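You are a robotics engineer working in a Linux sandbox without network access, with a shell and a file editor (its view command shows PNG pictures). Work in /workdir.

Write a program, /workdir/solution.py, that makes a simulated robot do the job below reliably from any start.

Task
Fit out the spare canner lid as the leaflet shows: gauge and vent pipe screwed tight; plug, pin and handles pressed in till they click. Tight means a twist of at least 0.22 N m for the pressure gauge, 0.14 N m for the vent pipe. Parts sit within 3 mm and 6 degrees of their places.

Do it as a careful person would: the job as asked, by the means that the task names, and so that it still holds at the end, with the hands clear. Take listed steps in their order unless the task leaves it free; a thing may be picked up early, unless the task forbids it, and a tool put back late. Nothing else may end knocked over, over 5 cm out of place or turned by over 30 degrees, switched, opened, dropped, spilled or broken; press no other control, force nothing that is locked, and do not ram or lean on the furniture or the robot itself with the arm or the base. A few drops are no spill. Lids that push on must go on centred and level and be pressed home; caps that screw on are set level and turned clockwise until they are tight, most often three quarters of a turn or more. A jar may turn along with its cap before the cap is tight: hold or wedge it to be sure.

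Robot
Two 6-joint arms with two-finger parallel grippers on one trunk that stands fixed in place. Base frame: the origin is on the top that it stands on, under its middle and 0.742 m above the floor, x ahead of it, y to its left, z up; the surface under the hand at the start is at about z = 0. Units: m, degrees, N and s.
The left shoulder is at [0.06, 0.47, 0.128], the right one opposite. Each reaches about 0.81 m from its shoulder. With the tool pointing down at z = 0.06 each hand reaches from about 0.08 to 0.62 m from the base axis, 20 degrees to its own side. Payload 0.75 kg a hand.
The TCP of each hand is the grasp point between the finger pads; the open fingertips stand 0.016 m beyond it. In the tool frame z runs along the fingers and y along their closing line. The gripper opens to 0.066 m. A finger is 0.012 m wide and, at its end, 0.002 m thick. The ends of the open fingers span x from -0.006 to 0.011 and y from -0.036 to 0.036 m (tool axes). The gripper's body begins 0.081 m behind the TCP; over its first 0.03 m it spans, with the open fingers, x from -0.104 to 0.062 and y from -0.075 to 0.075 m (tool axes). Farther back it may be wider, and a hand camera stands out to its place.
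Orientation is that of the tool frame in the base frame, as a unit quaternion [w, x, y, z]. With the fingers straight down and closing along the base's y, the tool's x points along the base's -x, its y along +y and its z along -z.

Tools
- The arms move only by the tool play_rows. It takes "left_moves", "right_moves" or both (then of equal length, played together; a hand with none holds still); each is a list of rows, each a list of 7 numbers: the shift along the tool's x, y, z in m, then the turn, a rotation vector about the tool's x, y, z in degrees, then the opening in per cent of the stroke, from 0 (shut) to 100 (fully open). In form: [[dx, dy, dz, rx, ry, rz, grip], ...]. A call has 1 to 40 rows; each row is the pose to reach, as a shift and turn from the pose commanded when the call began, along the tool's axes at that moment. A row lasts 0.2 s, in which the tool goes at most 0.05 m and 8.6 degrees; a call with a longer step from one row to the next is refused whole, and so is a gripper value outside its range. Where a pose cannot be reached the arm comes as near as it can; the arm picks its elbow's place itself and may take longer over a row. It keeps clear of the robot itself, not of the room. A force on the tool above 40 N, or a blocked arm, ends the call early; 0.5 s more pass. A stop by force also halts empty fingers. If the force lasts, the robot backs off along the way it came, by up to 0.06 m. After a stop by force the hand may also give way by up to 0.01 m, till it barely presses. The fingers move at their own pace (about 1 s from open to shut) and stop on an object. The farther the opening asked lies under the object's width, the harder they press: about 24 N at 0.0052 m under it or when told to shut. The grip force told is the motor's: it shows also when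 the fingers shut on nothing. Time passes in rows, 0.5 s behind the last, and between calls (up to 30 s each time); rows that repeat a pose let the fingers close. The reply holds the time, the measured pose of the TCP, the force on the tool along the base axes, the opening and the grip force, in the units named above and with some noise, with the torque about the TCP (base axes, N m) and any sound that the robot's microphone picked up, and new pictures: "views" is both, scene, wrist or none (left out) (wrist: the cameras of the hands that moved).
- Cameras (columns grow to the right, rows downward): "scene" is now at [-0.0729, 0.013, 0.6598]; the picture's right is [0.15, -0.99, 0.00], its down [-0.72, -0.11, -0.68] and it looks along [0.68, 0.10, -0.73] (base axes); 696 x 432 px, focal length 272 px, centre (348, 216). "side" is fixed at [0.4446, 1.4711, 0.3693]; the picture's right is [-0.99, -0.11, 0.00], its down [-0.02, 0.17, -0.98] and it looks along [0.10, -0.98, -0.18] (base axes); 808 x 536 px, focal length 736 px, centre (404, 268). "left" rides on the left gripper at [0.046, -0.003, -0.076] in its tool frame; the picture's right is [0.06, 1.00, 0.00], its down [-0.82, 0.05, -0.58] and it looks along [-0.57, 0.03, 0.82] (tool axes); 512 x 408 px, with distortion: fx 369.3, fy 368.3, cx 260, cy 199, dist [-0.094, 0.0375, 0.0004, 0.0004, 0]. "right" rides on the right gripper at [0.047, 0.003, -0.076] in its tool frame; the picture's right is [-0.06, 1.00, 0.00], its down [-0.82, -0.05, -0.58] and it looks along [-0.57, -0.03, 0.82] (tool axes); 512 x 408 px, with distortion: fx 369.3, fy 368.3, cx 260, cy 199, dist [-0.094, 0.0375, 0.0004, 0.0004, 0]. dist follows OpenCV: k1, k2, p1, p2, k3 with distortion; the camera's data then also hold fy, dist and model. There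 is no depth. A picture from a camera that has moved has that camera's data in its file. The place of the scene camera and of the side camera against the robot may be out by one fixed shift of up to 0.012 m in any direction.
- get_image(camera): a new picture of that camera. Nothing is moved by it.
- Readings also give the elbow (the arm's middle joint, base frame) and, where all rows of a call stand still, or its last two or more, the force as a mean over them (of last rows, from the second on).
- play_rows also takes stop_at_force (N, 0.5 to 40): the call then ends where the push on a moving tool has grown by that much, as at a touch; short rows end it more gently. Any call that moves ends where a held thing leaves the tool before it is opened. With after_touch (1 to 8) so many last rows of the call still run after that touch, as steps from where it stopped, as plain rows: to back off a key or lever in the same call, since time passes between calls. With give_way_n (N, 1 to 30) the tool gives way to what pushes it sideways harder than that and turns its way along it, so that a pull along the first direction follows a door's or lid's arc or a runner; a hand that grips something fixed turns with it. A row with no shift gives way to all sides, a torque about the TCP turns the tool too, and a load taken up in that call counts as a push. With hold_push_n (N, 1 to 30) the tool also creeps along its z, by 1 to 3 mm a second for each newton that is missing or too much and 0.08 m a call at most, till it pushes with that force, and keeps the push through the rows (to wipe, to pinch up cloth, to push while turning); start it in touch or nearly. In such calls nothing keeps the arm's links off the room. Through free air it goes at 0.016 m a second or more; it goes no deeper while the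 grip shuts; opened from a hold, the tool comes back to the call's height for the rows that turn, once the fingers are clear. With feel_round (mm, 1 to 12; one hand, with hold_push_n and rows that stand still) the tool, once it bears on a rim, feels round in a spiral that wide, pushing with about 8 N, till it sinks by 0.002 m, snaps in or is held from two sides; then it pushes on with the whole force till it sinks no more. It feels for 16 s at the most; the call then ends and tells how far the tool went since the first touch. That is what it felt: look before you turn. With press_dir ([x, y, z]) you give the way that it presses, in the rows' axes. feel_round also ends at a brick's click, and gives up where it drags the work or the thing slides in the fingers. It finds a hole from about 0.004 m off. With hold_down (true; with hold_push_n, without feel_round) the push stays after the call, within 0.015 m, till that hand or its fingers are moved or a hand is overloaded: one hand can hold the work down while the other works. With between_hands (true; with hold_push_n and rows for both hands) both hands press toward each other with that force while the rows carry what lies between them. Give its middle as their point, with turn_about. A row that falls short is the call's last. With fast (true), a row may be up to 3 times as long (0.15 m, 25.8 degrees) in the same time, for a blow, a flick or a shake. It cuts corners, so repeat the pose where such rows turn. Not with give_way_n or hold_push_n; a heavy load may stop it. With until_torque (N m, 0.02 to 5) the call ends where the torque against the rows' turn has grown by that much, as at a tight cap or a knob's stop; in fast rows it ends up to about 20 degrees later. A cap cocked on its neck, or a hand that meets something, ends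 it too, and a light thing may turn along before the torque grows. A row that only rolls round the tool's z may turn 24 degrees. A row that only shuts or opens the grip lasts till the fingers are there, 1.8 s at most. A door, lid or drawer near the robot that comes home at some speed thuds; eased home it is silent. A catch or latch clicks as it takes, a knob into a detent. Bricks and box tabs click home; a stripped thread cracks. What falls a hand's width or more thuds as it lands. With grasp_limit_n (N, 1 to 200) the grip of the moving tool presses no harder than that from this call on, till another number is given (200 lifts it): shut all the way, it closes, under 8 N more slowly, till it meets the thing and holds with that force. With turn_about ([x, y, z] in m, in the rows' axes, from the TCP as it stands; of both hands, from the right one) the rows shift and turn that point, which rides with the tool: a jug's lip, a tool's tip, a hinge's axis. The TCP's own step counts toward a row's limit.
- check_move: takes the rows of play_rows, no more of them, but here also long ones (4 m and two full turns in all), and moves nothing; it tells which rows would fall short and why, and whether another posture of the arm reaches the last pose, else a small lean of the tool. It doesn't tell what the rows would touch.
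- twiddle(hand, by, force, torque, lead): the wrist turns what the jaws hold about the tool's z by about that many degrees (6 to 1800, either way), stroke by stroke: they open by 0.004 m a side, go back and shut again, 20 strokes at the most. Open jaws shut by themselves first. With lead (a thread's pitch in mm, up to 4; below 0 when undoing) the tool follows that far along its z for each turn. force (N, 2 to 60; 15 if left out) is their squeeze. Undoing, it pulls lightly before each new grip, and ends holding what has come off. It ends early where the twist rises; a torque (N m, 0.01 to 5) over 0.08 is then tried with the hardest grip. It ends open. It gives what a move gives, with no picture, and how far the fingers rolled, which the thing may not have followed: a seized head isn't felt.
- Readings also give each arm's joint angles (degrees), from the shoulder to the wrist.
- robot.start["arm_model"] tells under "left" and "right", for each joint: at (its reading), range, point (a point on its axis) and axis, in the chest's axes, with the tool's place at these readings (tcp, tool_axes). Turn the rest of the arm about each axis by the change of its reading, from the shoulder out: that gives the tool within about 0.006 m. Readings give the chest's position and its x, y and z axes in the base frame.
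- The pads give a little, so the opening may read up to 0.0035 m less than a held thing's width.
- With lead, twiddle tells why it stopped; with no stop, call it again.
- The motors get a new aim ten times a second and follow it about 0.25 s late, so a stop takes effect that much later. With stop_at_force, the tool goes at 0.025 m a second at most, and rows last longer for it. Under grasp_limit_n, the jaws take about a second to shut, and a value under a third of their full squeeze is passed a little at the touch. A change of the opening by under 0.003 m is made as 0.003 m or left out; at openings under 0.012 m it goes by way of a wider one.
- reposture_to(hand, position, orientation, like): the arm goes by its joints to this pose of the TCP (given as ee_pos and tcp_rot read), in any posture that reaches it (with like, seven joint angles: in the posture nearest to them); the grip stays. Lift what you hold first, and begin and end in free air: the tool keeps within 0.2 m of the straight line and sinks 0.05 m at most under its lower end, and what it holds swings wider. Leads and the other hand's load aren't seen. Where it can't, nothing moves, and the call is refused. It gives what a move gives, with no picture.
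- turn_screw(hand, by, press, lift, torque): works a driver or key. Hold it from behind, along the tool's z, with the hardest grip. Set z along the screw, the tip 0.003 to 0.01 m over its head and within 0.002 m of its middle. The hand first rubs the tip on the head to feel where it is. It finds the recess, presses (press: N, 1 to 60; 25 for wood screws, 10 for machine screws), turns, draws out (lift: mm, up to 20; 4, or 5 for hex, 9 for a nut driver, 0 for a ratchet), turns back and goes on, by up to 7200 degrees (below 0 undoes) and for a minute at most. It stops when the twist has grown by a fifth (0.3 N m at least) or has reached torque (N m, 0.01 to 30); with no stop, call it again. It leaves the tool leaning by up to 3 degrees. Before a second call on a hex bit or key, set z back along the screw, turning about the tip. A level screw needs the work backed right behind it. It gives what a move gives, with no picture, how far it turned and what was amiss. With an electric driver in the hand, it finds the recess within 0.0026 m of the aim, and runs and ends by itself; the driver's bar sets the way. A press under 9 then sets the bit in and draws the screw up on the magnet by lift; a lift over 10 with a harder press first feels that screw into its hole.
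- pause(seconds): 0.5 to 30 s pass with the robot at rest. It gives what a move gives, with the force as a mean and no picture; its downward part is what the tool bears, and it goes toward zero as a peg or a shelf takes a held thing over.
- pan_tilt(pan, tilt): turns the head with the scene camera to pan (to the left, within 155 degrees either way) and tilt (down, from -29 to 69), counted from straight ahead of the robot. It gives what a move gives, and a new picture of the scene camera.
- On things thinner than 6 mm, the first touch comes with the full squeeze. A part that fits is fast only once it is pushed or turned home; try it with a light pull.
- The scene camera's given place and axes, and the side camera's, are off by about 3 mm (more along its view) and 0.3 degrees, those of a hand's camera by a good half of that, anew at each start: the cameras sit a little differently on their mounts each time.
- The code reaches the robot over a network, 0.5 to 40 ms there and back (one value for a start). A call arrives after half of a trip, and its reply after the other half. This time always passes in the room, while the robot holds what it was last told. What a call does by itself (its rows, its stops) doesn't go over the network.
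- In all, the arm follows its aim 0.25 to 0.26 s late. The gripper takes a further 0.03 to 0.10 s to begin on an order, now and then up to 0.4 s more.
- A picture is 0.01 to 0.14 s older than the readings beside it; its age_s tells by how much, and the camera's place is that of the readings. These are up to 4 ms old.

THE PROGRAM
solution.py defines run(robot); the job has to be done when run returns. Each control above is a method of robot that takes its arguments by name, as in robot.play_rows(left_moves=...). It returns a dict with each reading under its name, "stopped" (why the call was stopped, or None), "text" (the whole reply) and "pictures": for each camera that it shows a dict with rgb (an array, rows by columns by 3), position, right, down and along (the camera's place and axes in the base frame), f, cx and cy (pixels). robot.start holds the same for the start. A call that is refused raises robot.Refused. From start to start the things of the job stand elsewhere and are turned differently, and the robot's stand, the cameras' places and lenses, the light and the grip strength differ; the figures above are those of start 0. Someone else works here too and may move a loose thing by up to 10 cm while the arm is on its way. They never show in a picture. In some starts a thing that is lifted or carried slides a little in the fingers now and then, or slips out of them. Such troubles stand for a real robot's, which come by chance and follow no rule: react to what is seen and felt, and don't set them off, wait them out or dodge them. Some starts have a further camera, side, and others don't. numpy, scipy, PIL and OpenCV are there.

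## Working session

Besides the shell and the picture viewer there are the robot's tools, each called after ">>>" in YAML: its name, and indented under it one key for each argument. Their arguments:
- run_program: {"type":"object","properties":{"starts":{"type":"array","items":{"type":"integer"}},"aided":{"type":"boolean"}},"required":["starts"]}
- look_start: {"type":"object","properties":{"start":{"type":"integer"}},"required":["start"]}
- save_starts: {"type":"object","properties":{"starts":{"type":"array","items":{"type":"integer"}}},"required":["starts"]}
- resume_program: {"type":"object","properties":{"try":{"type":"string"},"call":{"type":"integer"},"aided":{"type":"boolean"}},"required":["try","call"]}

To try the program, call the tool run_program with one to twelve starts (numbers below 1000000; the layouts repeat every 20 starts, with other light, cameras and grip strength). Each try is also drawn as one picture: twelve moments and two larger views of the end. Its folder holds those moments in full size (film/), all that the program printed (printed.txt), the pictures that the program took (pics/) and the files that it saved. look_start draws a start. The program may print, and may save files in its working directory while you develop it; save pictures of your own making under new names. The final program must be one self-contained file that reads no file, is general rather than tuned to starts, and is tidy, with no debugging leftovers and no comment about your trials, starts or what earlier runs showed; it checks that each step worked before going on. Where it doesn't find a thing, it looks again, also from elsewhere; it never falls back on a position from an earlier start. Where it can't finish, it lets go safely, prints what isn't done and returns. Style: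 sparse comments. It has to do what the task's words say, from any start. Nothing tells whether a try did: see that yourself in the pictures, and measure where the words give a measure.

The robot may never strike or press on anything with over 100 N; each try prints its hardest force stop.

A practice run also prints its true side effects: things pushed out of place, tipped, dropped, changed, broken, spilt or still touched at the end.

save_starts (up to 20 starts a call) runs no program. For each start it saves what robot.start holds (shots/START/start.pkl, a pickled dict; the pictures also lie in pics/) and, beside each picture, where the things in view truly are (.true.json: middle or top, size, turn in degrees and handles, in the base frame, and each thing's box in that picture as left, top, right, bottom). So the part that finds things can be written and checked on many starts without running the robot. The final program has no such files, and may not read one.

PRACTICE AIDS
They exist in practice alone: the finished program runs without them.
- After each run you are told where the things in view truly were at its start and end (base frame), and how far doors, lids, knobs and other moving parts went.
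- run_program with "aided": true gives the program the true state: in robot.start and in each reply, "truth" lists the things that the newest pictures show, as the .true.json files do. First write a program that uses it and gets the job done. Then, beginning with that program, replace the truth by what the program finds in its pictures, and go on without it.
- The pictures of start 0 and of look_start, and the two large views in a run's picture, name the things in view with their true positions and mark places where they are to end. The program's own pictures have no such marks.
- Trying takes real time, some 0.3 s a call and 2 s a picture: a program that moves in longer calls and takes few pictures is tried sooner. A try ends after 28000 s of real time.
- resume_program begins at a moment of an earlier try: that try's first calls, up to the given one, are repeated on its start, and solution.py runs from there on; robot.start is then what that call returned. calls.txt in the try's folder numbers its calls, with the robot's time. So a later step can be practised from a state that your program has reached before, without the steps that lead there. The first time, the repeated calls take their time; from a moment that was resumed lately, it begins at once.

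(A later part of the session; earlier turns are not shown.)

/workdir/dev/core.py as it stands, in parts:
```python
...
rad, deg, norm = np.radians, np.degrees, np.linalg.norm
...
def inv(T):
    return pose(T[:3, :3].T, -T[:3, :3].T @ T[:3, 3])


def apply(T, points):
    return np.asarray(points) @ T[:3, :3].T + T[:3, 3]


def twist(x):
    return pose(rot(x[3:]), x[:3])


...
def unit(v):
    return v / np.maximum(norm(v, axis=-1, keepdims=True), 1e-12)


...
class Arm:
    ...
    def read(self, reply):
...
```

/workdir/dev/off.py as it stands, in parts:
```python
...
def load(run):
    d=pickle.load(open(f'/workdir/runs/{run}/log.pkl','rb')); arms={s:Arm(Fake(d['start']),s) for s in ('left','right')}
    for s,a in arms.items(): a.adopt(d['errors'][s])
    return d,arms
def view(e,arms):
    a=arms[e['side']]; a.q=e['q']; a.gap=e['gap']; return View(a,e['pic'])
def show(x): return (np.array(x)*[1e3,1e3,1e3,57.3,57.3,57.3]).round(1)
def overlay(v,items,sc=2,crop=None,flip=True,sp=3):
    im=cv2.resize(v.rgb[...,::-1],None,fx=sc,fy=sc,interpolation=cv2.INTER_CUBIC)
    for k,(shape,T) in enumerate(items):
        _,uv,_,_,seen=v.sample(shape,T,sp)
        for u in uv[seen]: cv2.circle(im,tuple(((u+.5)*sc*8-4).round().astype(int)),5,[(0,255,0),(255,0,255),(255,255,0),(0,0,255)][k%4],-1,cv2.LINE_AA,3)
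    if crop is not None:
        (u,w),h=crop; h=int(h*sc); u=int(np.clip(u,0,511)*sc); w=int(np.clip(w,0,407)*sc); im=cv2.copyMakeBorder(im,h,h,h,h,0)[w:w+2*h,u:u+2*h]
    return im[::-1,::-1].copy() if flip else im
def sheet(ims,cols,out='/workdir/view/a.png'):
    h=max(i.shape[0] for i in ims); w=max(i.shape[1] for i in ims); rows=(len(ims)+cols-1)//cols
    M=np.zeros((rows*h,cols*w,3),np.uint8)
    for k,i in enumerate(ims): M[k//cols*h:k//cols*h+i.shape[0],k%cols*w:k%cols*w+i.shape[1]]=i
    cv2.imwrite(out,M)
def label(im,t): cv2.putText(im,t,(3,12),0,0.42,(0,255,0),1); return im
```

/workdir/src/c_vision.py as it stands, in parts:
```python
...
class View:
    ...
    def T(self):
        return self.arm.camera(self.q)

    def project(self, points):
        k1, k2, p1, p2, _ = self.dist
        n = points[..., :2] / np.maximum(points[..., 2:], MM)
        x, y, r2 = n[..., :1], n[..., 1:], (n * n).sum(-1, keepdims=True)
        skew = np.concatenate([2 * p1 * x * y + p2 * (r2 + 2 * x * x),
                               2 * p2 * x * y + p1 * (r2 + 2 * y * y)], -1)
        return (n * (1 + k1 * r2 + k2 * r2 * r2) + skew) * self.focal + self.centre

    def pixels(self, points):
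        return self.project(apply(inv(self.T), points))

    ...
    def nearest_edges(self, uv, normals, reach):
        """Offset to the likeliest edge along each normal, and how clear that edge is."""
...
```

View /workdir/start0/pics/000_scene.png

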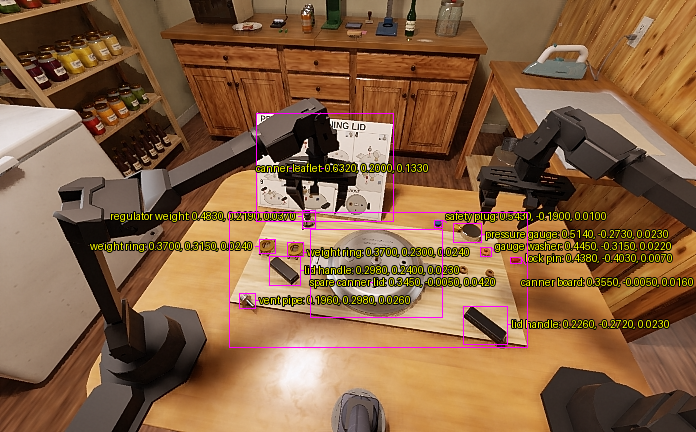

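>>> run_program:
  starts: [0,4,8]
  aided: true

```text
start 0: the program crashed; ended at 209 s after 139 calls; force stops 0; side effects: none; picture: runs/009_start0/film.png
truly, at the start (base frame, m): gauge washer middle [0.445, -0.315, 0.022], turned -90.0 degrees; regulator weight middle [0.483, 0.219, 0.037], turned 171.0 degrees; weight ring middle [0.37, 0.23, 0.024], turned -90.0 degrees; weight ring middle [0.37, 0.315, 0.024], turned -90.0 degrees; pressure gauge middle [0.514, -0.273, 0.023], turned -19.0 degrees; vent pipe middle [0.196, 0.298, 0.026], turned -145.0 degrees; safety plug middle [0.543, -0.19, 0.01], turned -31.0 degrees; lock pin middle [0.438, -0.403, 0.007], turned -169.0 degrees; lid handle middle [0.298, 0.24, 0.023], turned -31.0 degrees; lid handle middle [0.226, -0.272, 0.023], turned 142.0 degrees; spare canner lid middle [0.345, -0.005, 0.042], turned -90.0 degrees; canner board middle [0.355, -0.005, 0.016], turned -90.0 degrees; canner leaflet middle [0.632, 0.2, 0.133], turned -91.0 degrees
truly, at the end (base frame, m): gauge washer middle [0.445, -0.315, 0.022], turned -90.0 degrees; regulator weight middle [0.483, 0.219, 0.037], turned 171.0 degrees; weight ring middle [0.37, 0.23, 0.024], turned -90.0 degrees; weight ring middle [0.37, 0.315, 0.024], turned -90.0 degrees; pressure gauge middle [0.514, -0.273, 0.023], turned -19.0 degrees; vent pipe middle [0.196, 0.298, 0.026], turned -145.0 degrees; safety plug middle [0.543, -0.19, 0.01], turned -31.0 degrees; lock pin middle [0.438, -0.403, 0.007], turned -169.0 degrees; lid handle middle [0.298, 0.24, 0.023], turned -31.0 degrees; lid handle middle [0.226, -0.272, 0.023], turned 142.0 degrees; canner leaflet middle [0.633, 0.2, 0.133], turned -91.0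 degrees; spare canner lid middle [0.345, -0.005, 0.042], turned -90.0 degrees; canner board middle [0.355, -0.005, 0.016], turned -90.0 degrees; press leaflet middle [0.554, 0.325, -0.184], turned -90.0 degrees; drum hood middle [0.31, 0.27, -0.284], turned -90.0 degrees
left 0 q 0.61 n 438 [ 41.2 -22.8  -0.5  -1.3  -1.3  -2.8] joint err [ 0.   0.2 -0.1  0.4  0.2 -0.1]
left 1 q 0.66 n 299 [ 3.8  1.7  1.8 -0.7 -0.4 -0.3] joint err [-0.  -0.1 -0.2 -0.1  0.1  0.2]
left 2 q 0.62 n 442 [-0.3  0.3  0.5 -0.2  0.1  0.1] joint err [-0.   0.4  0.1 -0.  -0.2  0.1]
left 3 q 0.63 n 419 [ 0.7 -2.4  1.  -0.2  0.3  0.2] joint err [ 0.  -0.1 -0.1 -0.3  0.3 -0. ]
left 4 q 0.61 n 260 [-0.3 -0.4 -0.6  0.1  0.3 -0.1] joint err [-0.1  0.1  0.   0.3 -0.1 -0.2]
left 5 q 0.68 n 173 [ 1.7 -0.9 -0.1 -0.8 -0.2  0.2] joint err [ 0.1  0.1 -0.  -0.  -0.1  0.2]
[-40.2   5.3   1.5   0.    0.    0.3   0.   -0.2   0.3  -0.5   1.4  -2.6
   1.3   0.6  -2.5   0.1   0.1  -0. ]
[ 0.4 -0.   1.1] True 6 [-0.1  0.3 -0.2]
[ 0.7  0.  -1.6] True 2 [0.1 0.3 0.7]
[0.6 1.  2.9] True 6 [-0.2 -0.  -0.1]
[-1.1 -0.2 -0.8] False 14 [-1.2  1.2  0.1]
[ 0.5 -0.9 -0.4] True 6 [ 0.2 -0.1 -0. ]
[-0.3  0.  -1.2] True 5 [ 0.  -0.3  0.6]
[1.3 0.3 1.1] True 2 [ 0.  -0.2  0.5]
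[-0.5  1.5 -4. ] True 11 [-0.1 -0.3  0.8]
[-0.9  1.2  2.5] True 5 [ 0.  -0.3  0.2]
[ 2.9  1.2 -0. ] True 12 [-0.2  0.1  0.9]
tilt [-0.9 -0.8 -2.3] True 1 [0.1 0.1 0.8]
tilt [ 0.1  0.6 -2.2] True 4 [-0.2  0.2  0.5]
tilt [-0.  -0.7  0.8] True 2 [ 0.3 -0.1 -0.6]
tilt [-0.3  0.8 -0.2] True 4 [ 0.3  0.1 -0.4]
Traceback (most recent call last):
  File "solution.py", line 588, in run
    try: run2(robot,arms)
         ~~~~^^^^^^^^^^^^
  File "solution.py", line 628, in run2
    a.slide(shift(Z*0.06)@a.tool()); a.swing(a.joints(shift(Z*0.05)@a.tool(q)) if a.joints(shift(Z*0.05)@a.tool(q)) is not None else q); a.swing(q); note_view(name,a.look())
    ~~~~~~~^^^^^^^^^^^^^^^^^^^^^^^^
  File "solution.py", line 535, in slide
    raise Trouble('out of reach')
<run_path>.Trouble: out of reach

start 4: the program ran to its end; ended at 648 s after 357 calls; force stops 0; side effects: none; picture: runs/009_start4/film.png
truly, at the start (base frame, m): gauge washer middle [0.395, -0.315, 0.022], turned -90.0 degrees; regulator weight middle [0.432, 0.265, 0.037], turned -94.0 degrees; weight ring middle [0.32, 0.23, 0.024], turned -90.0 degrees; weight ring middle [0.32, 0.315, 0.024], turned -90.0 degrees; pressure gauge middle [0.484, -0.172, 0.019], turned -128.0 degrees; vent pipe middle [0.107, 0.123, 0.01], turned -37.0 degrees; safety plug middle [0.442, -0.314, 0.022], turned -146.0 degrees; lock pin middle [0.321, -0.286, 0.02], turned 61.0 degrees; lid handle middle [0.18, 0.281, 0.023], turned 71.0 degrees; lid handle middle [0.185, -0.336, 0.023], turned -40.0 degrees; spare canner lid middle [0.295, -0.005, 0.042], turned -90.0 degrees; canner board middle [0.305, -0.005, 0.016], turned -90.0 degrees; canner leaflet middle [0.575, 0.215, 0.133], turned -90.0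 degrees
truly, at the end (base frame, m): gauge washer middle [0.395, -0.315, 0.022], turned -90.0 degrees; regulator weight middle [0.432, 0.265, 0.037], turned -94.0 degrees; weight ring middle [0.32, 0.23, 0.024], turned -90.0 degrees; weight ring middle [0.32, 0.315, 0.024], turned -90.0 degrees; pressure gauge middle [0.484, -0.172, 0.019], turned -128.0 degrees; vent pipe middle [0.107, 0.123, 0.01], turned -37.0 degrees; safety plug middle [0.442, -0.314, 0.022], turned -146.0 degrees; lock pin middle [0.321, -0.286, 0.02], turned 61.0 degrees; lid handle middle [0.18, 0.281, 0.023], turned 71.0 degrees; lid handle middle [0.185, -0.336, 0.023], turned -40.0 degrees; canner leaflet middle [0.576, 0.215, 0.133], turned -90.0 degrees
left 0 q 0.57 n 447 [-4.3 -9.3 -1.1 -0.3 -0.9 -1.3] joint err [ 0.3  0.1  0.1 -0.1  0.1  0.1]
left 1 q 0.63 n 292 [ 1.3 -1.7  1.4 -0.5 -0.4 -0.2] joint err [-0.1 -0.2  0.3 -0.1 -0.4  0.1]
left 2 q 0.60 n 450 [ 0.3 -0.1  0.3 -0.2 -0.2 -0.1] joint err [ 0.1  0.2  0.1  0.3 -0.2 -0.2]
left 3 q 0.57 n 417 [0.2 0.5 0.1 0.2 0.1 0.2] joint err [-0.3 -0.1  0.3 -0.1 -0.4  0.1]
left 4 q 0.58 n 259 [ 0.1  0.4 -0.2  0.1 -0.  -0.1] joint err [ 0.1  0.   0.3  0.  -0.2  0.1]
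left 5 q 0.65 n 173 [ 1.4 -0.7  1.1 -0.9 -0.2  0.2] joint err [ 0.3  0.  -0.1 -0.  -0.   0.3]
[ 5.5  5.8  1.2 -0.   0.   0.4  0.   0.2 -0.3 -0.8  0.9 -1.1 -0.8  0.5
 -0.4  0.  -0.1 -0. ]
[ 1.1  0.2 -0.4] True 1 [0.3 0.1 0.3]
[ 1.5 -1.  -1.4] True 1 [ 0.3 -0.2 -0.2]
[-1.6  2.   1.3] False 13 [ 0.  -0.3  0.4]
[-1.4  0.1 -1.8] True 3 [-0.1  0.2 -0.6]
[ 1.3 -0.2  3.3] True 1 [-0.3  0.1 -0.1]
[ 1.5 -0.6 -0.8] True 9 [-0.1 -0.3  0.2]
[-1.   1.   0.2] True 8 [-0.2 -0.2 -0.4]
[ 0.  -0.2 -1. ] True 2 [ 0.2 -0.3 -0.3]
[0.3 0.3 2. ] True 9 [-0.2 -0.1 -0.2]
[-0.5 -0.7 -0.8] True 1 [ 0.   0.2 -0.2]
tilt [-0.4 -0.6 -0.6] True 1 [ 0.3  0.2 -0.7]
tilt [-0.9 -0.3  0.3] True 2 [0.  0.  0.6]
tilt [ 1.  -0.9  0.2] True 2 [-0.1 -0.1  0.6]
tilt [ 2.9  2.  -1.8] True 8 [-0.4  0.1 -0.4]
right 0 q 0.71 n 459 [ 7.  -5.3 -0.9 -1.1 -2.9  1.6] joint err [-0.   0.4 -0.3  0.1  0.5  0.1]
right 1 q 0.73 n 264 [ 0.7  1.2 -0.   0.7 -0.1 -0.3] joint err [-0.   0.1 -0.3  0.1 -0.  -0.4]
right 2 q 0.75 n 451 [-0.3  0.4  0.3 -0.1 -0.3  0.1] joint err [ 0.   0.1  0.2 -0.4 -0.  -0. ]
right 3 q 0.61 n 404 [ 0.4 -0.9 -1.7 -0.5  0.3 -0. ] joint err [-0.1  0.2 -0.   0.2  0.   0.2]
right 4 q 0.81 n 264 [ 1.  -0.7  0.5  0.3 -0.6  0.2] joint err [ 0.2  0.   0.2 -0.4  0.   0. ]
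right 5 q 0.85 n 173 [-1.1  0.4 -0.6 -0.7 -0.2  0. ] joint err [-0.3  0.1 -0.1  0.  -0.1 -0.4]
[ 7.5  1.2  0.3  0.1 -0.  -1.  -0.   0.1 -0.4  3.2  1.1  1.2 -1.   0.1
  0.9 -0.1 -0.2  0. ]
[ 1.7 -0.  -0.4] False 14 [-0.2 -1.   0.1]
[-0.8  1.3 -0.7] True 1 [ 0.2  0.3 -0.4]
[-0.2 -1.5  0.9] True 5 [-0.3 -0.2 -0.1]
[-1.3 -0.7  0.8] True 7 [0.4 0.1 0.4]
[-0.2  1.9 -0.3] True 3 [-0.2 -0.1  0. ]
[-0.3  0.6  0.8] True 4 [0.2 0.3 0.5]
[ 1.9 -0.3 -0.2] True 8 [0.1 0.  0.4]
[-0.7 -0.6  0.3] True 10 [-0.3 -0.1 -0.1]
[-0.5  0.6  0.7] True 2 [ 0.  -0.   0.8]
[-0.4 -0.3 -2.3] False 14 [-0.8 -0.2  0.7]
tilt [ 0.3  1.9 -0. ] True 1 [-0.1  0.4  0.3]
tilt [ 0.1 -0.6 -1.3] True 5 [-0.   0.1  0.5]
tilt [-0.6  1.1 -1.3] True 3 [ 0.  -0.1  0.6]
tilt [-0.5  0.3  0.8] True 6 [0.1 0.1 0.7]

start 8: the program ran to its end; ended at 653 s after 373 calls; force stops 0; side effects: none; picture: runs/009_start8/film.png
truly, at the start (base frame, m): gauge washer middle [0.445, -0.315, 0.022], turned -90.0 degrees; regulator weight middle [0.468, 0.404, 0.015], turned -157.0 degrees; weight ring middle [0.37, 0.23, 0.024], turned -90.0 degrees; weight ring middle [0.37, 0.315, 0.024], turned -90.0 degrees; pressure gauge middle [0.541, -0.097, 0.016], turned -32.0 degrees; vent pipe middle [0.241, 0.213, 0.026], turned 107.0 degrees; safety plug middle [0.532, -0.241, 0.01], turned -45.0 degrees; lock pin middle [0.477, -0.358, 0.02], turned -141.0 degrees; lid handle middle [0.237, 0.387, 0.015], turned -135.0 degrees; lid handle middle [0.282, -0.379, 0.02], turned 176.0 degrees; spare canner lid middle [0.345, -0.005, 0.042], turned -90.0 degrees; canner board middle [0.355, -0.005, 0.016], turned -90.0 degrees; canner leaflet middle [0.636, 0.232, 0.133], turned -90.0 degrees
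truly, at the end (base frame, m): gauge washer middle [0.445, -0.315, 0.022], turned -90.0 degrees; regulator weight middle [0.468, 0.404, 0.015], turned -157.0 degrees; weight ring middle [0.37, 0.23, 0.024], turned -90.0 degrees; weight ring middle [0.37, 0.315, 0.024], turned -90.0 degrees; pressure gauge middle [0.541, -0.097, 0.016], turned -32.0 degrees; vent pipe middle [0.241, 0.213, 0.026], turned 107.0 degrees; safety plug middle [0.532, -0.241, 0.01], turned -45.0 degrees; lock pin middle [0.477, -0.358, 0.02], turned -141.0 degrees; lid handle middle [0.237, 0.387, 0.015], turned -135.0 degrees; lid handle middle [0.282, -0.379, 0.02], turned 176.0 degrees; canner leaflet middle [0.636, 0.232, 0.133], turned -90.0 degrees
.5  0.7  0.7  1.5] joint err [ 0.1 -0.1  0.5 -0.1 -0.3 -0.2]
left 1 q 0.69 n 290 [-0.3 -1.3  0.1  0.3  0.1 -0.4] joint err [-0.   0.2 -0.8 -0.   0.6 -0. ]
left 2 q 0.68 n 451 [-0.5 -1.9  0.2 -0.3  0.2  0.1] joint err [ 0.1  0.1  0.3 -0.1 -0.4 -0. ]
left 3 q 0.61 n 417 [ 0.4  0.6  0.7  0.2 -0.1  0.1] joint err [-0.1 -0.2  0.2  0.   0.   0.1]
left 4 q 0.69 n 255 [ 0.7  0.3  2.1  0.2 -0.7 -0. ] joint err [ 0.   0.1 -0.1 -0.2  0.2  0.2]
left 5 q 0.77 n 173 [-0.7 -0.1  0.5  0.2 -0.1  0. ] joint err [ 0.2  0.   0.1  0.1 -0.2  0.4]
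[-47.9   3.8   0.5  -0.1   0.1  -0.2  -0.   -0.1   0.    0.7  -1.    1.3
   0.4   0.8   0.3   0.    0.    0. ]
[ 0.9 -0.4  0.9] True 6 [ 0.1  0.  -0.4]
[ 3.   0.2 -1.7] True 4 [-0.2 -0.1  0.1]
[0.8 0.1 2.8] True 6 [ 0.3 -0.  -0.7]
[-0.8 -2.3  0.3] False 14 [-0.2 -0.8 -0.6]
[0.4 1.8 2.5] True 4 [ 0.1 -0.2  0.8]
[-1.2  1.2 -0.2] True 3 [-0.1 -0.2  0.2]
[2.  0.3 0.2] True 1 [-0.  -0.4  0.5]
[-0.7 -1.  -1.8] True 2 [-0.3 -0.2  0.1]
[-0.1 -0.2  1. ] True 1 [-0.2 -0.1 -0.3]
[ 1.4  0.1 -0.2] True 3 [-0.1 -0.3 -0.1]
tilt [-2.1 -0.4 -0.3] True 3 [0.1 0.2 0.2]
tilt [ 0.1  0.8 -1. ] True 1 [-0.2  0.1 -0.2]
tilt [ 0.4 -0.4 -0.7] True 3 [-0.1 -0.3 -0.9]
tilt [ 0.9 -0.4  1.5] True 2 [-0.2 -0.2 -0.4]
right 0 q 0.70 n 463 [61.6 -2.   9.8  0.6 -3.1 -2.6] joint err [-0.1  0.   0.3  0.4 -0.2  0.3]
right 1 q 0.71 n 257 [-5.2  2.9 -1.3 -0.3  0.1 -0.1] joint err [-0.  -0.  -0.4 -0.1  0.3 -0.3]
right 2 q 0.70 n 437 [-0.5 -2.   0.4 -0.1 -0.2  0.1] joint err [ 0.1  0.3  0.2 -0.  -0.1 -0. ]
right 3 q 0.70 n 401 [-1.  -1.6 -1.2 -0.1  0.5  0.1] joint err [-0.2 -0.3  0.2  0.4  0.1 -0.3]
right 4 q 0.78 n 274 [ 1.1 -0.6  0.8  0.4 -0.4  0.1] joint err [-0.1  0.5 -0.5 -0.2  0.3  0.1]
right 5 q 0.81 n 173 [-1.4  1.   0.  -0.2  0.8 -0.2] joint err [ 0.1 -0.   0.3  0.  -0.1  0.2]
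[-37.6   4.1   0.4  -0.1  -0.2  -1.   -0.    0.1   0.2   2.4   2.1  -3.1
  -2.7  -0.    2.2  -0.1  -0.2  -0. ]
[ 0.4 -1.3 -3. ] False 14 [0.2 0.2 0.4]
[-2.1 -1.   0.5] False 14 [ 0.9 -0.4  1.7]
[1.1 0.3 1. ] False 14 [ 0.4 -0.1  0.7]
[-0.8  1.6  0.6] True 7 [-0.1  0.1  0.6]
[ 0.7  0.9 -0.9] False 14 [ 0.3  0.  -1.1]
[-1.6  0.6 -0.9] True 5 [-0.2  0.1 -0.8]
[-0.2 -1.1 -5. ] True 5 [ 0.3  0.  -0.7]
[-2.1 -0.4  4.2] True 1 [-0.4  0.1  0. ]
[ 1.1 -0.1  1.6] True 3 [-0.3  0.  -0.6]
[ 0.6  1.5 -3.4] True 11 [-0.2 -0.1  0.1]
tilt [-1.3 -0.3 -2.2] True 8 [0.2 0.  0.2]
tilt [ 1.9 -0.2 -0.5] True 5 [-0.1 -0.1  0. ]
tilt [-1.1  2.5  0.7] False 14 [0.4 0.  0.1]
tilt [-0.4  0.2 -1. ] True 2 [-0.1 -0.3 -0.5]
```

```bash
cd /workdir && cat > dev/v1.py <<'E'
from off import *
d,arms=load(sys.argv[1]); tags=sys.argv[2].split(','); sc=float(sys.argv[3]); cols=int(sys.argv[4])
ims=[label(overlay(view(e,arms),[],sc),'%d %s %s %.1f'%(k,e['tag'],e['side'],e['gap']*1e3)) for k,e in enumerate(d['log']) if 'pic' in e and (e['tag'] in tags or str(k) in tags or tags==['all'])]
sheet(ims,cols); print([(k,e['tag']) for k,e in enumerate(d['log'])])
E
python3 dev/v1.py 009_start8 gap 0.9 4
```

```text
[(0, 'cal'), (1, 'cal'), (2, 'cal'), (3, 'cal'), (4, 'cal'), (5, 'cal'), (6, 'far'), (7, 'far'), (8, 'far'), (9, 'gap'), (10, 'gap'), (11, 'gap'), (12, 'gap'), (13, 'gap'), (14, 'gap'), (15, 'gap'), (16, 'gap'), (17, 'regulator weight'), (18, 'regulator weight'), (19, 'regulator weight'), (20, 'vent pipe'), (21, 'vent pipe'), (22, 'vent pipe'), (23, 'lid handle'), (24, 'lid handle'), (25, 'lid handle'), (26, 'cal'), (27, 'cal'), (28, 'cal'), (29, 'cal'), (30, 'cal'), (31, 'cal'), (32, 'far'), (33, 'far'), (34, 'far'), (35, 'gap'), (36, 'gap'), (37, 'gap'), (38, 'gap'), (39, 'gap'), (40, 'gap'), (41, 'gap'),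 (42, 'gap'), (43, 'gauge washer'), (44, 'gauge washer'), (45, 'gauge washer'), (46, 'pressure gauge'), (47, 'safety plug'), (48, 'safety plug'), (49, 'lock pin'), (50, 'lock pin'), (51, 'lock pin'), (52, 'lid handle'), (53, 'lid handle'), (54, 'lid handle')]
```

View /workdir/view/a.png

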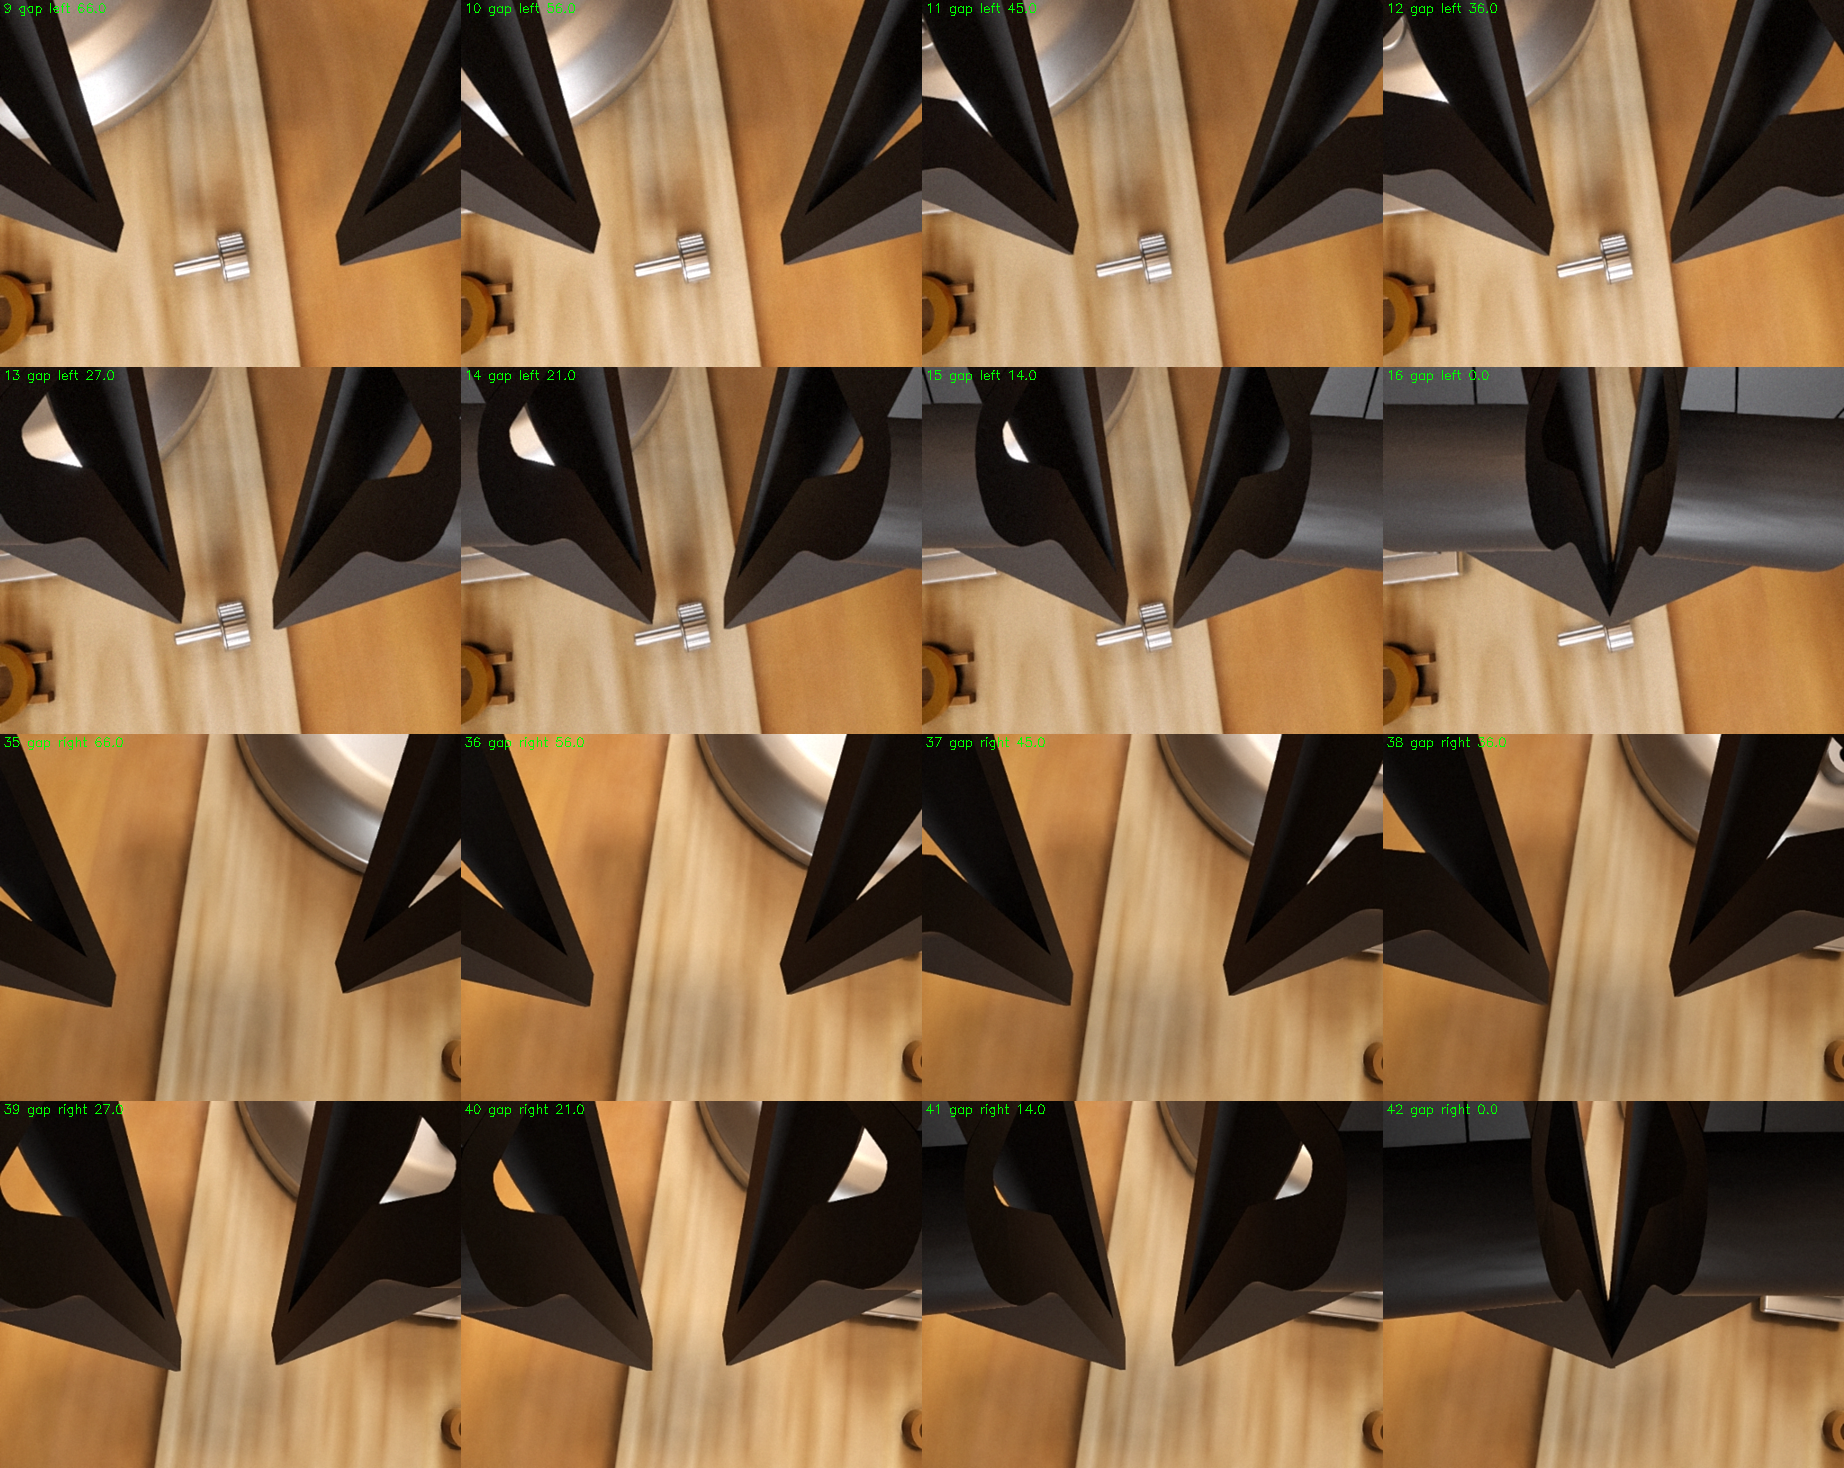

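```bash
cd /workdir && cat > dev/fg.py <<'E'
from off import *
from scipy.optimize import least_squares
V=[]
for run in sys.argv[1:]:
    d,arms=load(run)
    for e in d['log']:
        if e['tag']=='gap' and e['gap']>0.01: V.append(((run,e['side']),view(e,arms)))
keys=sorted({k for k,_ in V})
def ray(v,uv):
    n=cv2.undistortPoints(np.array([[uv]],float),np.array([[v.focal[0],0,v.centre[0]],[0,v.focal[1],v.centre[1]],[0,0,1]]),np.array(v.dist))[0,0]
    return v.arm.mount[:3,:3]@np.r_[n,1]
v=[v for k,v in V if k==('009_start8','left')][0]
P=[]
for u,w,y in((60,0,0.036),(123,224,0.033),(117,251,0.033),(0,205,0.040)):
    r=ray(v,(511-u/0.9,407-w/0.9)); o=v.arm.mount[:3,3]; P.append(o+r*(y-o[1])/r[1]-[0,0.033,0])
P=np.array(P); print(P*1e3)
def pts(P,v,s,dm):
    Q=P*[1,s,1]+[0,s*v.gap/2,0]; out=[];seg=[]
    for i,n in enumerate((20,4,20)):
        t=(np.arange(n)+1)/(n+1); out.append(Q[i]+np.outer(t,Q[i+1]-Q[i])); seg.append(np.tile(Q[i+1]-Q[i],(n,1)))
    M=inv(twist(dm)@v.arm.mount); p=np.vstack(out); uv=v.project(apply(M,p)); al=unit(v.project(apply(M,p+np.vstack(seg)*1e-3))-uv)
    return uv,al[:,::-1]*[1,-1]
x=np.r_[P.ravel(),np.zeros(6*len(keys))]
def un(x,k): return x[:12].reshape(4,3),x[12+6*keys.index(k):][:6]
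for reach in (16,12,8,5,3,3):
    obs=[]
    for k,v in V:
        for s in(1,-1):
            Pk,dm=un(x,k); uv,n=pts(Pk,v,s,dm); off,cl=v.nearest_edges(uv,n,reach)
            ok=(uv>4).all(1)&(uv<v.size-5).all(1); obs.append((k,v,s,uv+n*off[:,None],n,cl*ok))
    def res(x):
        r=[((pts(un(x,k)[0],v,s,un(x,k)[1])[0]-t)*n).sum(1)*w for k,v,s,t,n,w in obs]
        return np.r_[np.concatenate(r),(x[12:].reshape(-1,6)/np.r_[[.001]*3,[.004]*3]).ravel()*1.5,(x[[2,11]]-P[[0,3],2])/.001]
    o=least_squares(res,x,loss='soft_l1',f_scale=0.5,x_scale=1e-3); x=o.x; print(reach,np.median(np.abs(o.fun)),np.percentile(np.abs(o.fun),90))
print((x[:12].reshape(4,3)*1e3).round(2))
for k in keys: print(k,show(un(x,k)[1]))
ims=[]
for k,v in V[::3][:12]:
    im=cv2.resize(v.rgb[...,::-1],None,fx=1,fy=1).copy()
    for s in(1,-1):
        for u in pts(un(x,k)[0],v,s,un(x,k)[1])[0]: cv2.circle(im,tuple((u*8).round().astype(int)),8,(0,255,0),-1,cv2.LINE_AA,3)
    ims.append(im[::-1,::-1])
sheet(ims,4)
E
python3 dev/fg.py 009_start8 009_start4 009_start0
```

```text
[[-19.7708   3.     -44.4934]
 [ -0.7456   0.      15.1251]
 [  8.0668   0.      15.9492]
 [ 19.1505   7.     -27.1618]]
16 0.4175090386529776 3.503550691111559
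12 0.4979895543425359 4.171914101949987
8 0.18739714181877587 1.0785300186400388
5 0.2434083585598123 1.4563587792215726
3 0.0995467491162797 0.6824930405279512
3 0.08437316854950447 0.5251473872471424
[[ 70.64 -28.42 -44.5 ]
 [  2.58  -0.36  13.78]
 [  8.48   0.23  17.04]
 [ 17.1   20.15 -27.12]]
('009_start0', 'left') [ 3.   0.3 -1.1  1.6 -9.   1.1]
('009_start4', 'left') [-0.  -0.1  0.6 -0.   0.   0.1]
('009_start4', 'right') [ 0.  -0.2 -0.2 -0.1  0.2  0.2]
('009_start8', 'left') [-0.2 -0.1  0.1 -0.1  0.   0. ]
('009_start8', 'right') [-0.2 -0.3  0.2 -0.1 -0.   0.3]
```

View /workdir/view/a.png

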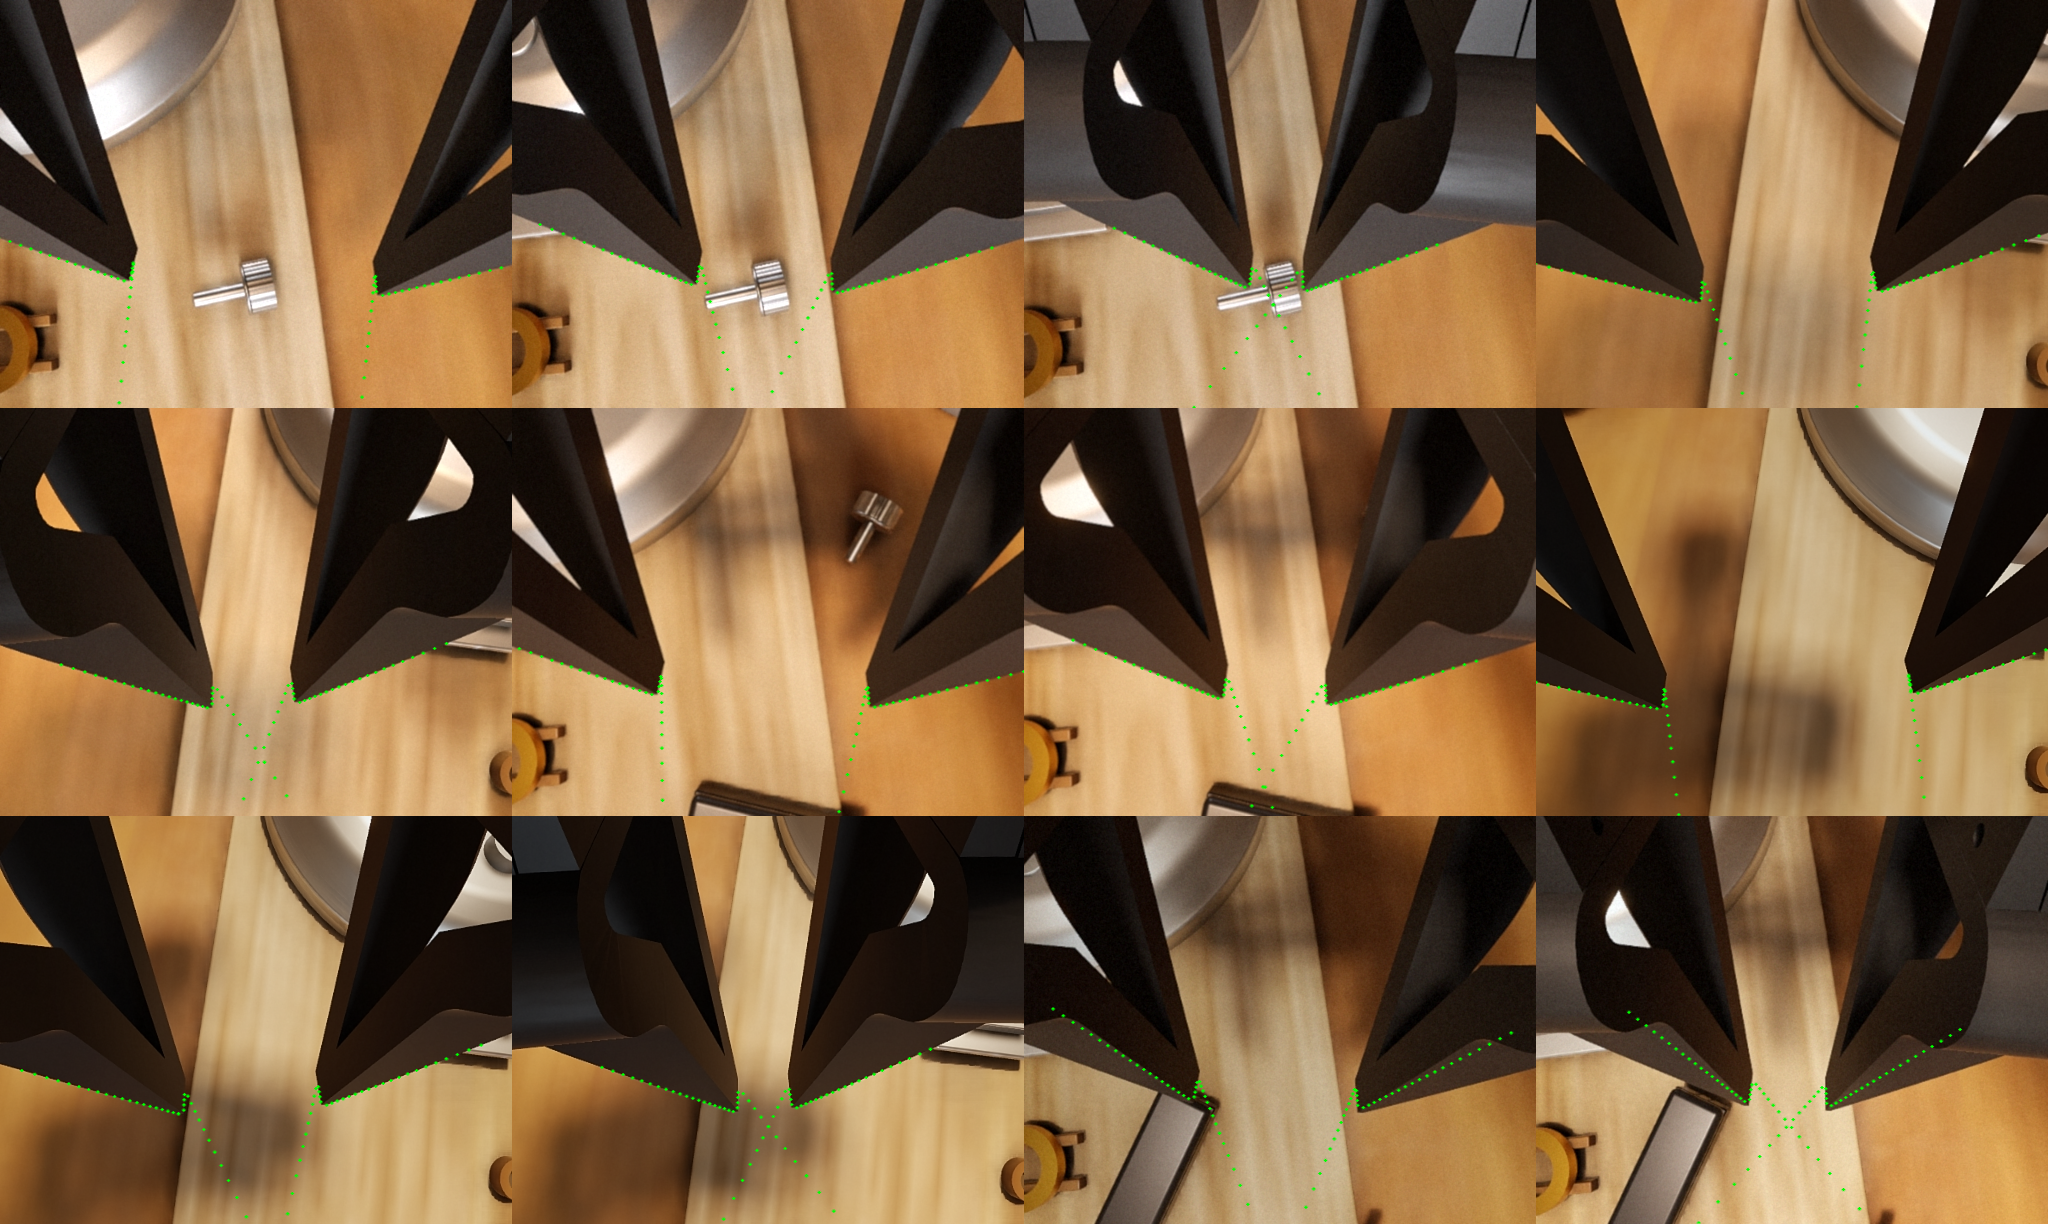

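```bash
cd /workdir && python3 - <<'E'
p='dev/fg.py'; s=open(p).read()
s=s.replace("return uv,al[:,::-1]*[1,-1]","return uv,al[:,::-1]*[1,-1]*s*SG")
s=s.replace("def pts(","""SG=1
def rim(v,uv,n,reach):
    s=np.arange(-reach-1,reach+1.01,0.5); g=cv2.remap(v.smooth.mean(2),(uv[:,None]+n[:,None]*s[:,None]).astype(np.float32),None,cv2.INTER_LINEAR,borderMode=cv2.BORDER_REPLICATE)
    g=np.maximum(np.diff(g,axis=1),0); sm=(s[1:]+s[:-1])/2; k=g.argmax(1); w=g**2*(np.abs(sm-sm[k][:,None])<1.6)
    return (w*sm).sum(1)/(w.sum(1)+1e-9),(g.max(1)>6)*1.0
def pts(""")
s=s.replace("off,cl=v.nearest_edges(uv,n,reach)","off,cl=rim(v,uv,n,reach)")
s=s.replace("x=np.r_[P.ravel()","uv,n=pts(P,v,1,np.zeros(6)); print(uv[22],n[22]); SG=-np.sign(n[22,0]*(uv[22,0]-256))\nx=np.r_[P.ravel()")
s=s.replace("(x[[2,11]]-P[[0,3],2])/.001]","(x[[2,11]]-P[[0,3],2])/.001,(x[:12]-P.ravel())/.004]").replace("loss='soft_l1',f_scale=0.5","loss='soft_l1',f_scale=max(0.5,reach/3)").replace("(16,12,8,5,3,3)","(25,25,16,12,8,5,3,3)")
open(p,'w').write(s)
E
python3 dev/fg.py 009_start8 009_start4 009_start0
```

```text
[[-19.7708   3.     -44.4934]
 [ -0.7456   0.      15.1251]
 [  8.0668   0.      15.9492]
 [ 19.1505   7.     -27.1618]]
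[378.285  140.3928] [-0.9763 -0.2166]
25 0.5372105682294455 2.111040791311914
25 0.4491016824997757 1.7792641757708751
16 0.2529951268435406 0.8562301909156201
12 0.1907171504103513 0.6177919742115939
8 0.1464095524028493 0.43777706673283867
5 0.12732089901865434 0.3738523073314297
3 0.12130780908203588 0.3380950463180602
3 0.12445598517132411 0.3443236677869568
[[-22.94   6.01 -44.43]
 [ -1.11  -0.12  15.19]
 [  8.89   0.15  16.43]
 [ 16.93  21.26 -27.07]]
('009_start0', 'left') [-0.2 -0.4 -1.  -0.2  0.  -0.1]
('009_start4', 'left') [ 0.1 -0.2  0.7 -0.2 -0.  -0. ]
('009_start4', 'right') [ 0.2 -0.1 -0.3  0.   0.1  0.2]
('009_start8', 'left') [ 0.  -0.2  0.  -0.3 -0.  -0.1]
('009_start8', 'right') [-0.  -0.2  0.2 -0.  -0.1  0.3]
```

```bash
cd /workdir && cat > dev/v2.py <<'E'
from off import *
# close-up crops of all tagged parts
out=[]
tags=sys.argv[1].split(',')
for run in sys.argv[2:]:
    d,arms=load(run); lid=[np.array(t['centre']) for t in d['start']['truth'] if t['name']=='spare canner lid'][0]*[1,1,0]
    for k,e in enumerate(d['log']):
        if e['tag'] in tags:
            v=view(e,arms); cs=[np.array(t['centre'])-lid for t in d['start']['truth'] if t['name']==e['tag']]
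            c=min(cs,key=lambda c:norm(c-v.T[:3,3])); h={'lid handle':130,'pressure gauge':110,'regulator weight':80}.get(e['tag'],55)
            out.append(label(overlay(v,[],200/h,(v.pixels(c),h)),'%s %d'%(run,k)))
sheet(out,5)
E
python3 dev/v2.py "pressure gauge,regulator weight,lid handle" 009_start4 009_start8; python3 -c "
import json;print(json.load(open('/workdir/shots/8/pics/000_scene.true.json')))" | cut -c1-3000
```

```text
{'time_s': 0.0, 'things': [{'name': 'gauge washer', 'centre': [0.445, -0.315, 0.022], 'size': [0.027, 0.027, 0.004], 'yaw': -90.0, 'tilt': 0, 'foot_top_z': [0.02, 0.024], 'box': [468, 225, 478, 233]}, {'name': 'regulator weight', 'centre': [0.468, 0.404, 0.015], 'size': [0.042, 0.042, 0.05], 'yaw': -157.0, 'tilt': 101, 'foot_top_z': [-0.017, 0.047], 'box': [242, 199, 260, 211]}, {'name': 'weight ring', 'centre': [0.37, 0.23, 0.024], 'size': [0.045, 0.045, 0.007], 'yaw': -90.0, 'tilt': 0, 'foot_top_z': [0.02, 0.027], 'box': [285, 225, 301, 239]}, {'name': 'weight ring', 'centre': [0.37, 0.315, 0.024], 'size': [0.045, 0.045, 0.007], 'yaw': -90.0, 'tilt': 0, 'foot_top_z': [0.02, 0.027], 'box': [258, 223, 274, 236]}, {'name': 'pressure gauge', 'centre': [0.541, -0.097, 0.016], 'size': [0.056, 0.023, 0.078], 'yaw': -32.0, 'tilt': 82, 'foot_top_z': [-0.007, 0.039], 'box': [389, 195, 412, 210]}, {'name': 'vent pipe', 'centre': [0.241, 0.213, 0.026], 'size': [0.027, 0.027, 0.04], 'yaw': 107.0, 'tilt': 85, 'foot_top_z': [0.007, 0.045], 'box': [280, 263, 291, 279]}, {'name': 'safety plug', 'centre': [0.532, -0.241, 0.01], 'size': [0.022, 0.022, 0.019], 'yaw': -45.0, 'tilt': 0, 'foot_top_z': [0.0, 0.019], 'box': [440, 205, 448, 212]}, {'name': 'lock pin', 'centre': [0.477, -0.358, 0.02], 'size': [0.015, 0.015, 0.025], 'yaw': -141.0, 'tilt': 90, 'foot_top_z':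 [0.009, 0.03], 'box': [480, 220, 488, 227]}, {'name': 'lid handle', 'centre': [0.237, 0.387, 0.015], 'size': [0.03, 0.09, 0.022], 'yaw': -135.0, 'tilt': 90, 'foot_top_z': [0.0, 0.03], 'box': [213, 250, 239, 284]}, {'name': 'lid handle', 'centre': [0.282, -0.379, 0.02], 'size': [0.03, 0.09, 0.022], 'yaw': 176.0, 'tilt': 12, 'foot_top_z': [0.0, 0.041], 'box': [490, 270, 528, 292]}, {'name': 'spare canner lid', 'centre': [0.345, -0.005, 0.042], 'size': [0.352, 0.27, 0.059], 'yaw': -90.0, 'tilt': 0, 'foot_top_z': [0.012, 0.071], 'box': [308, 211, 432, 292]}, {'name': 'canner board', 'centre': [0.355, -0.005, 0.016], 'size': [0.72, 0.32, 0.032], 'yaw': -90.0, 'tilt': 0, 'foot_top_z': [0.0, 0.032], 'box': [232, 197, 511, 315]}, {'name': 'canner leaflet', 'centre': [0.636, 0.232, 0.133], 'size': [0.42, 0.193, 0.265], 'yaw': -90.0, 'tilt': 0, 'foot_top_z': [0.0, 0.265], 'box': [244, 104, 373, 202]}]}
```

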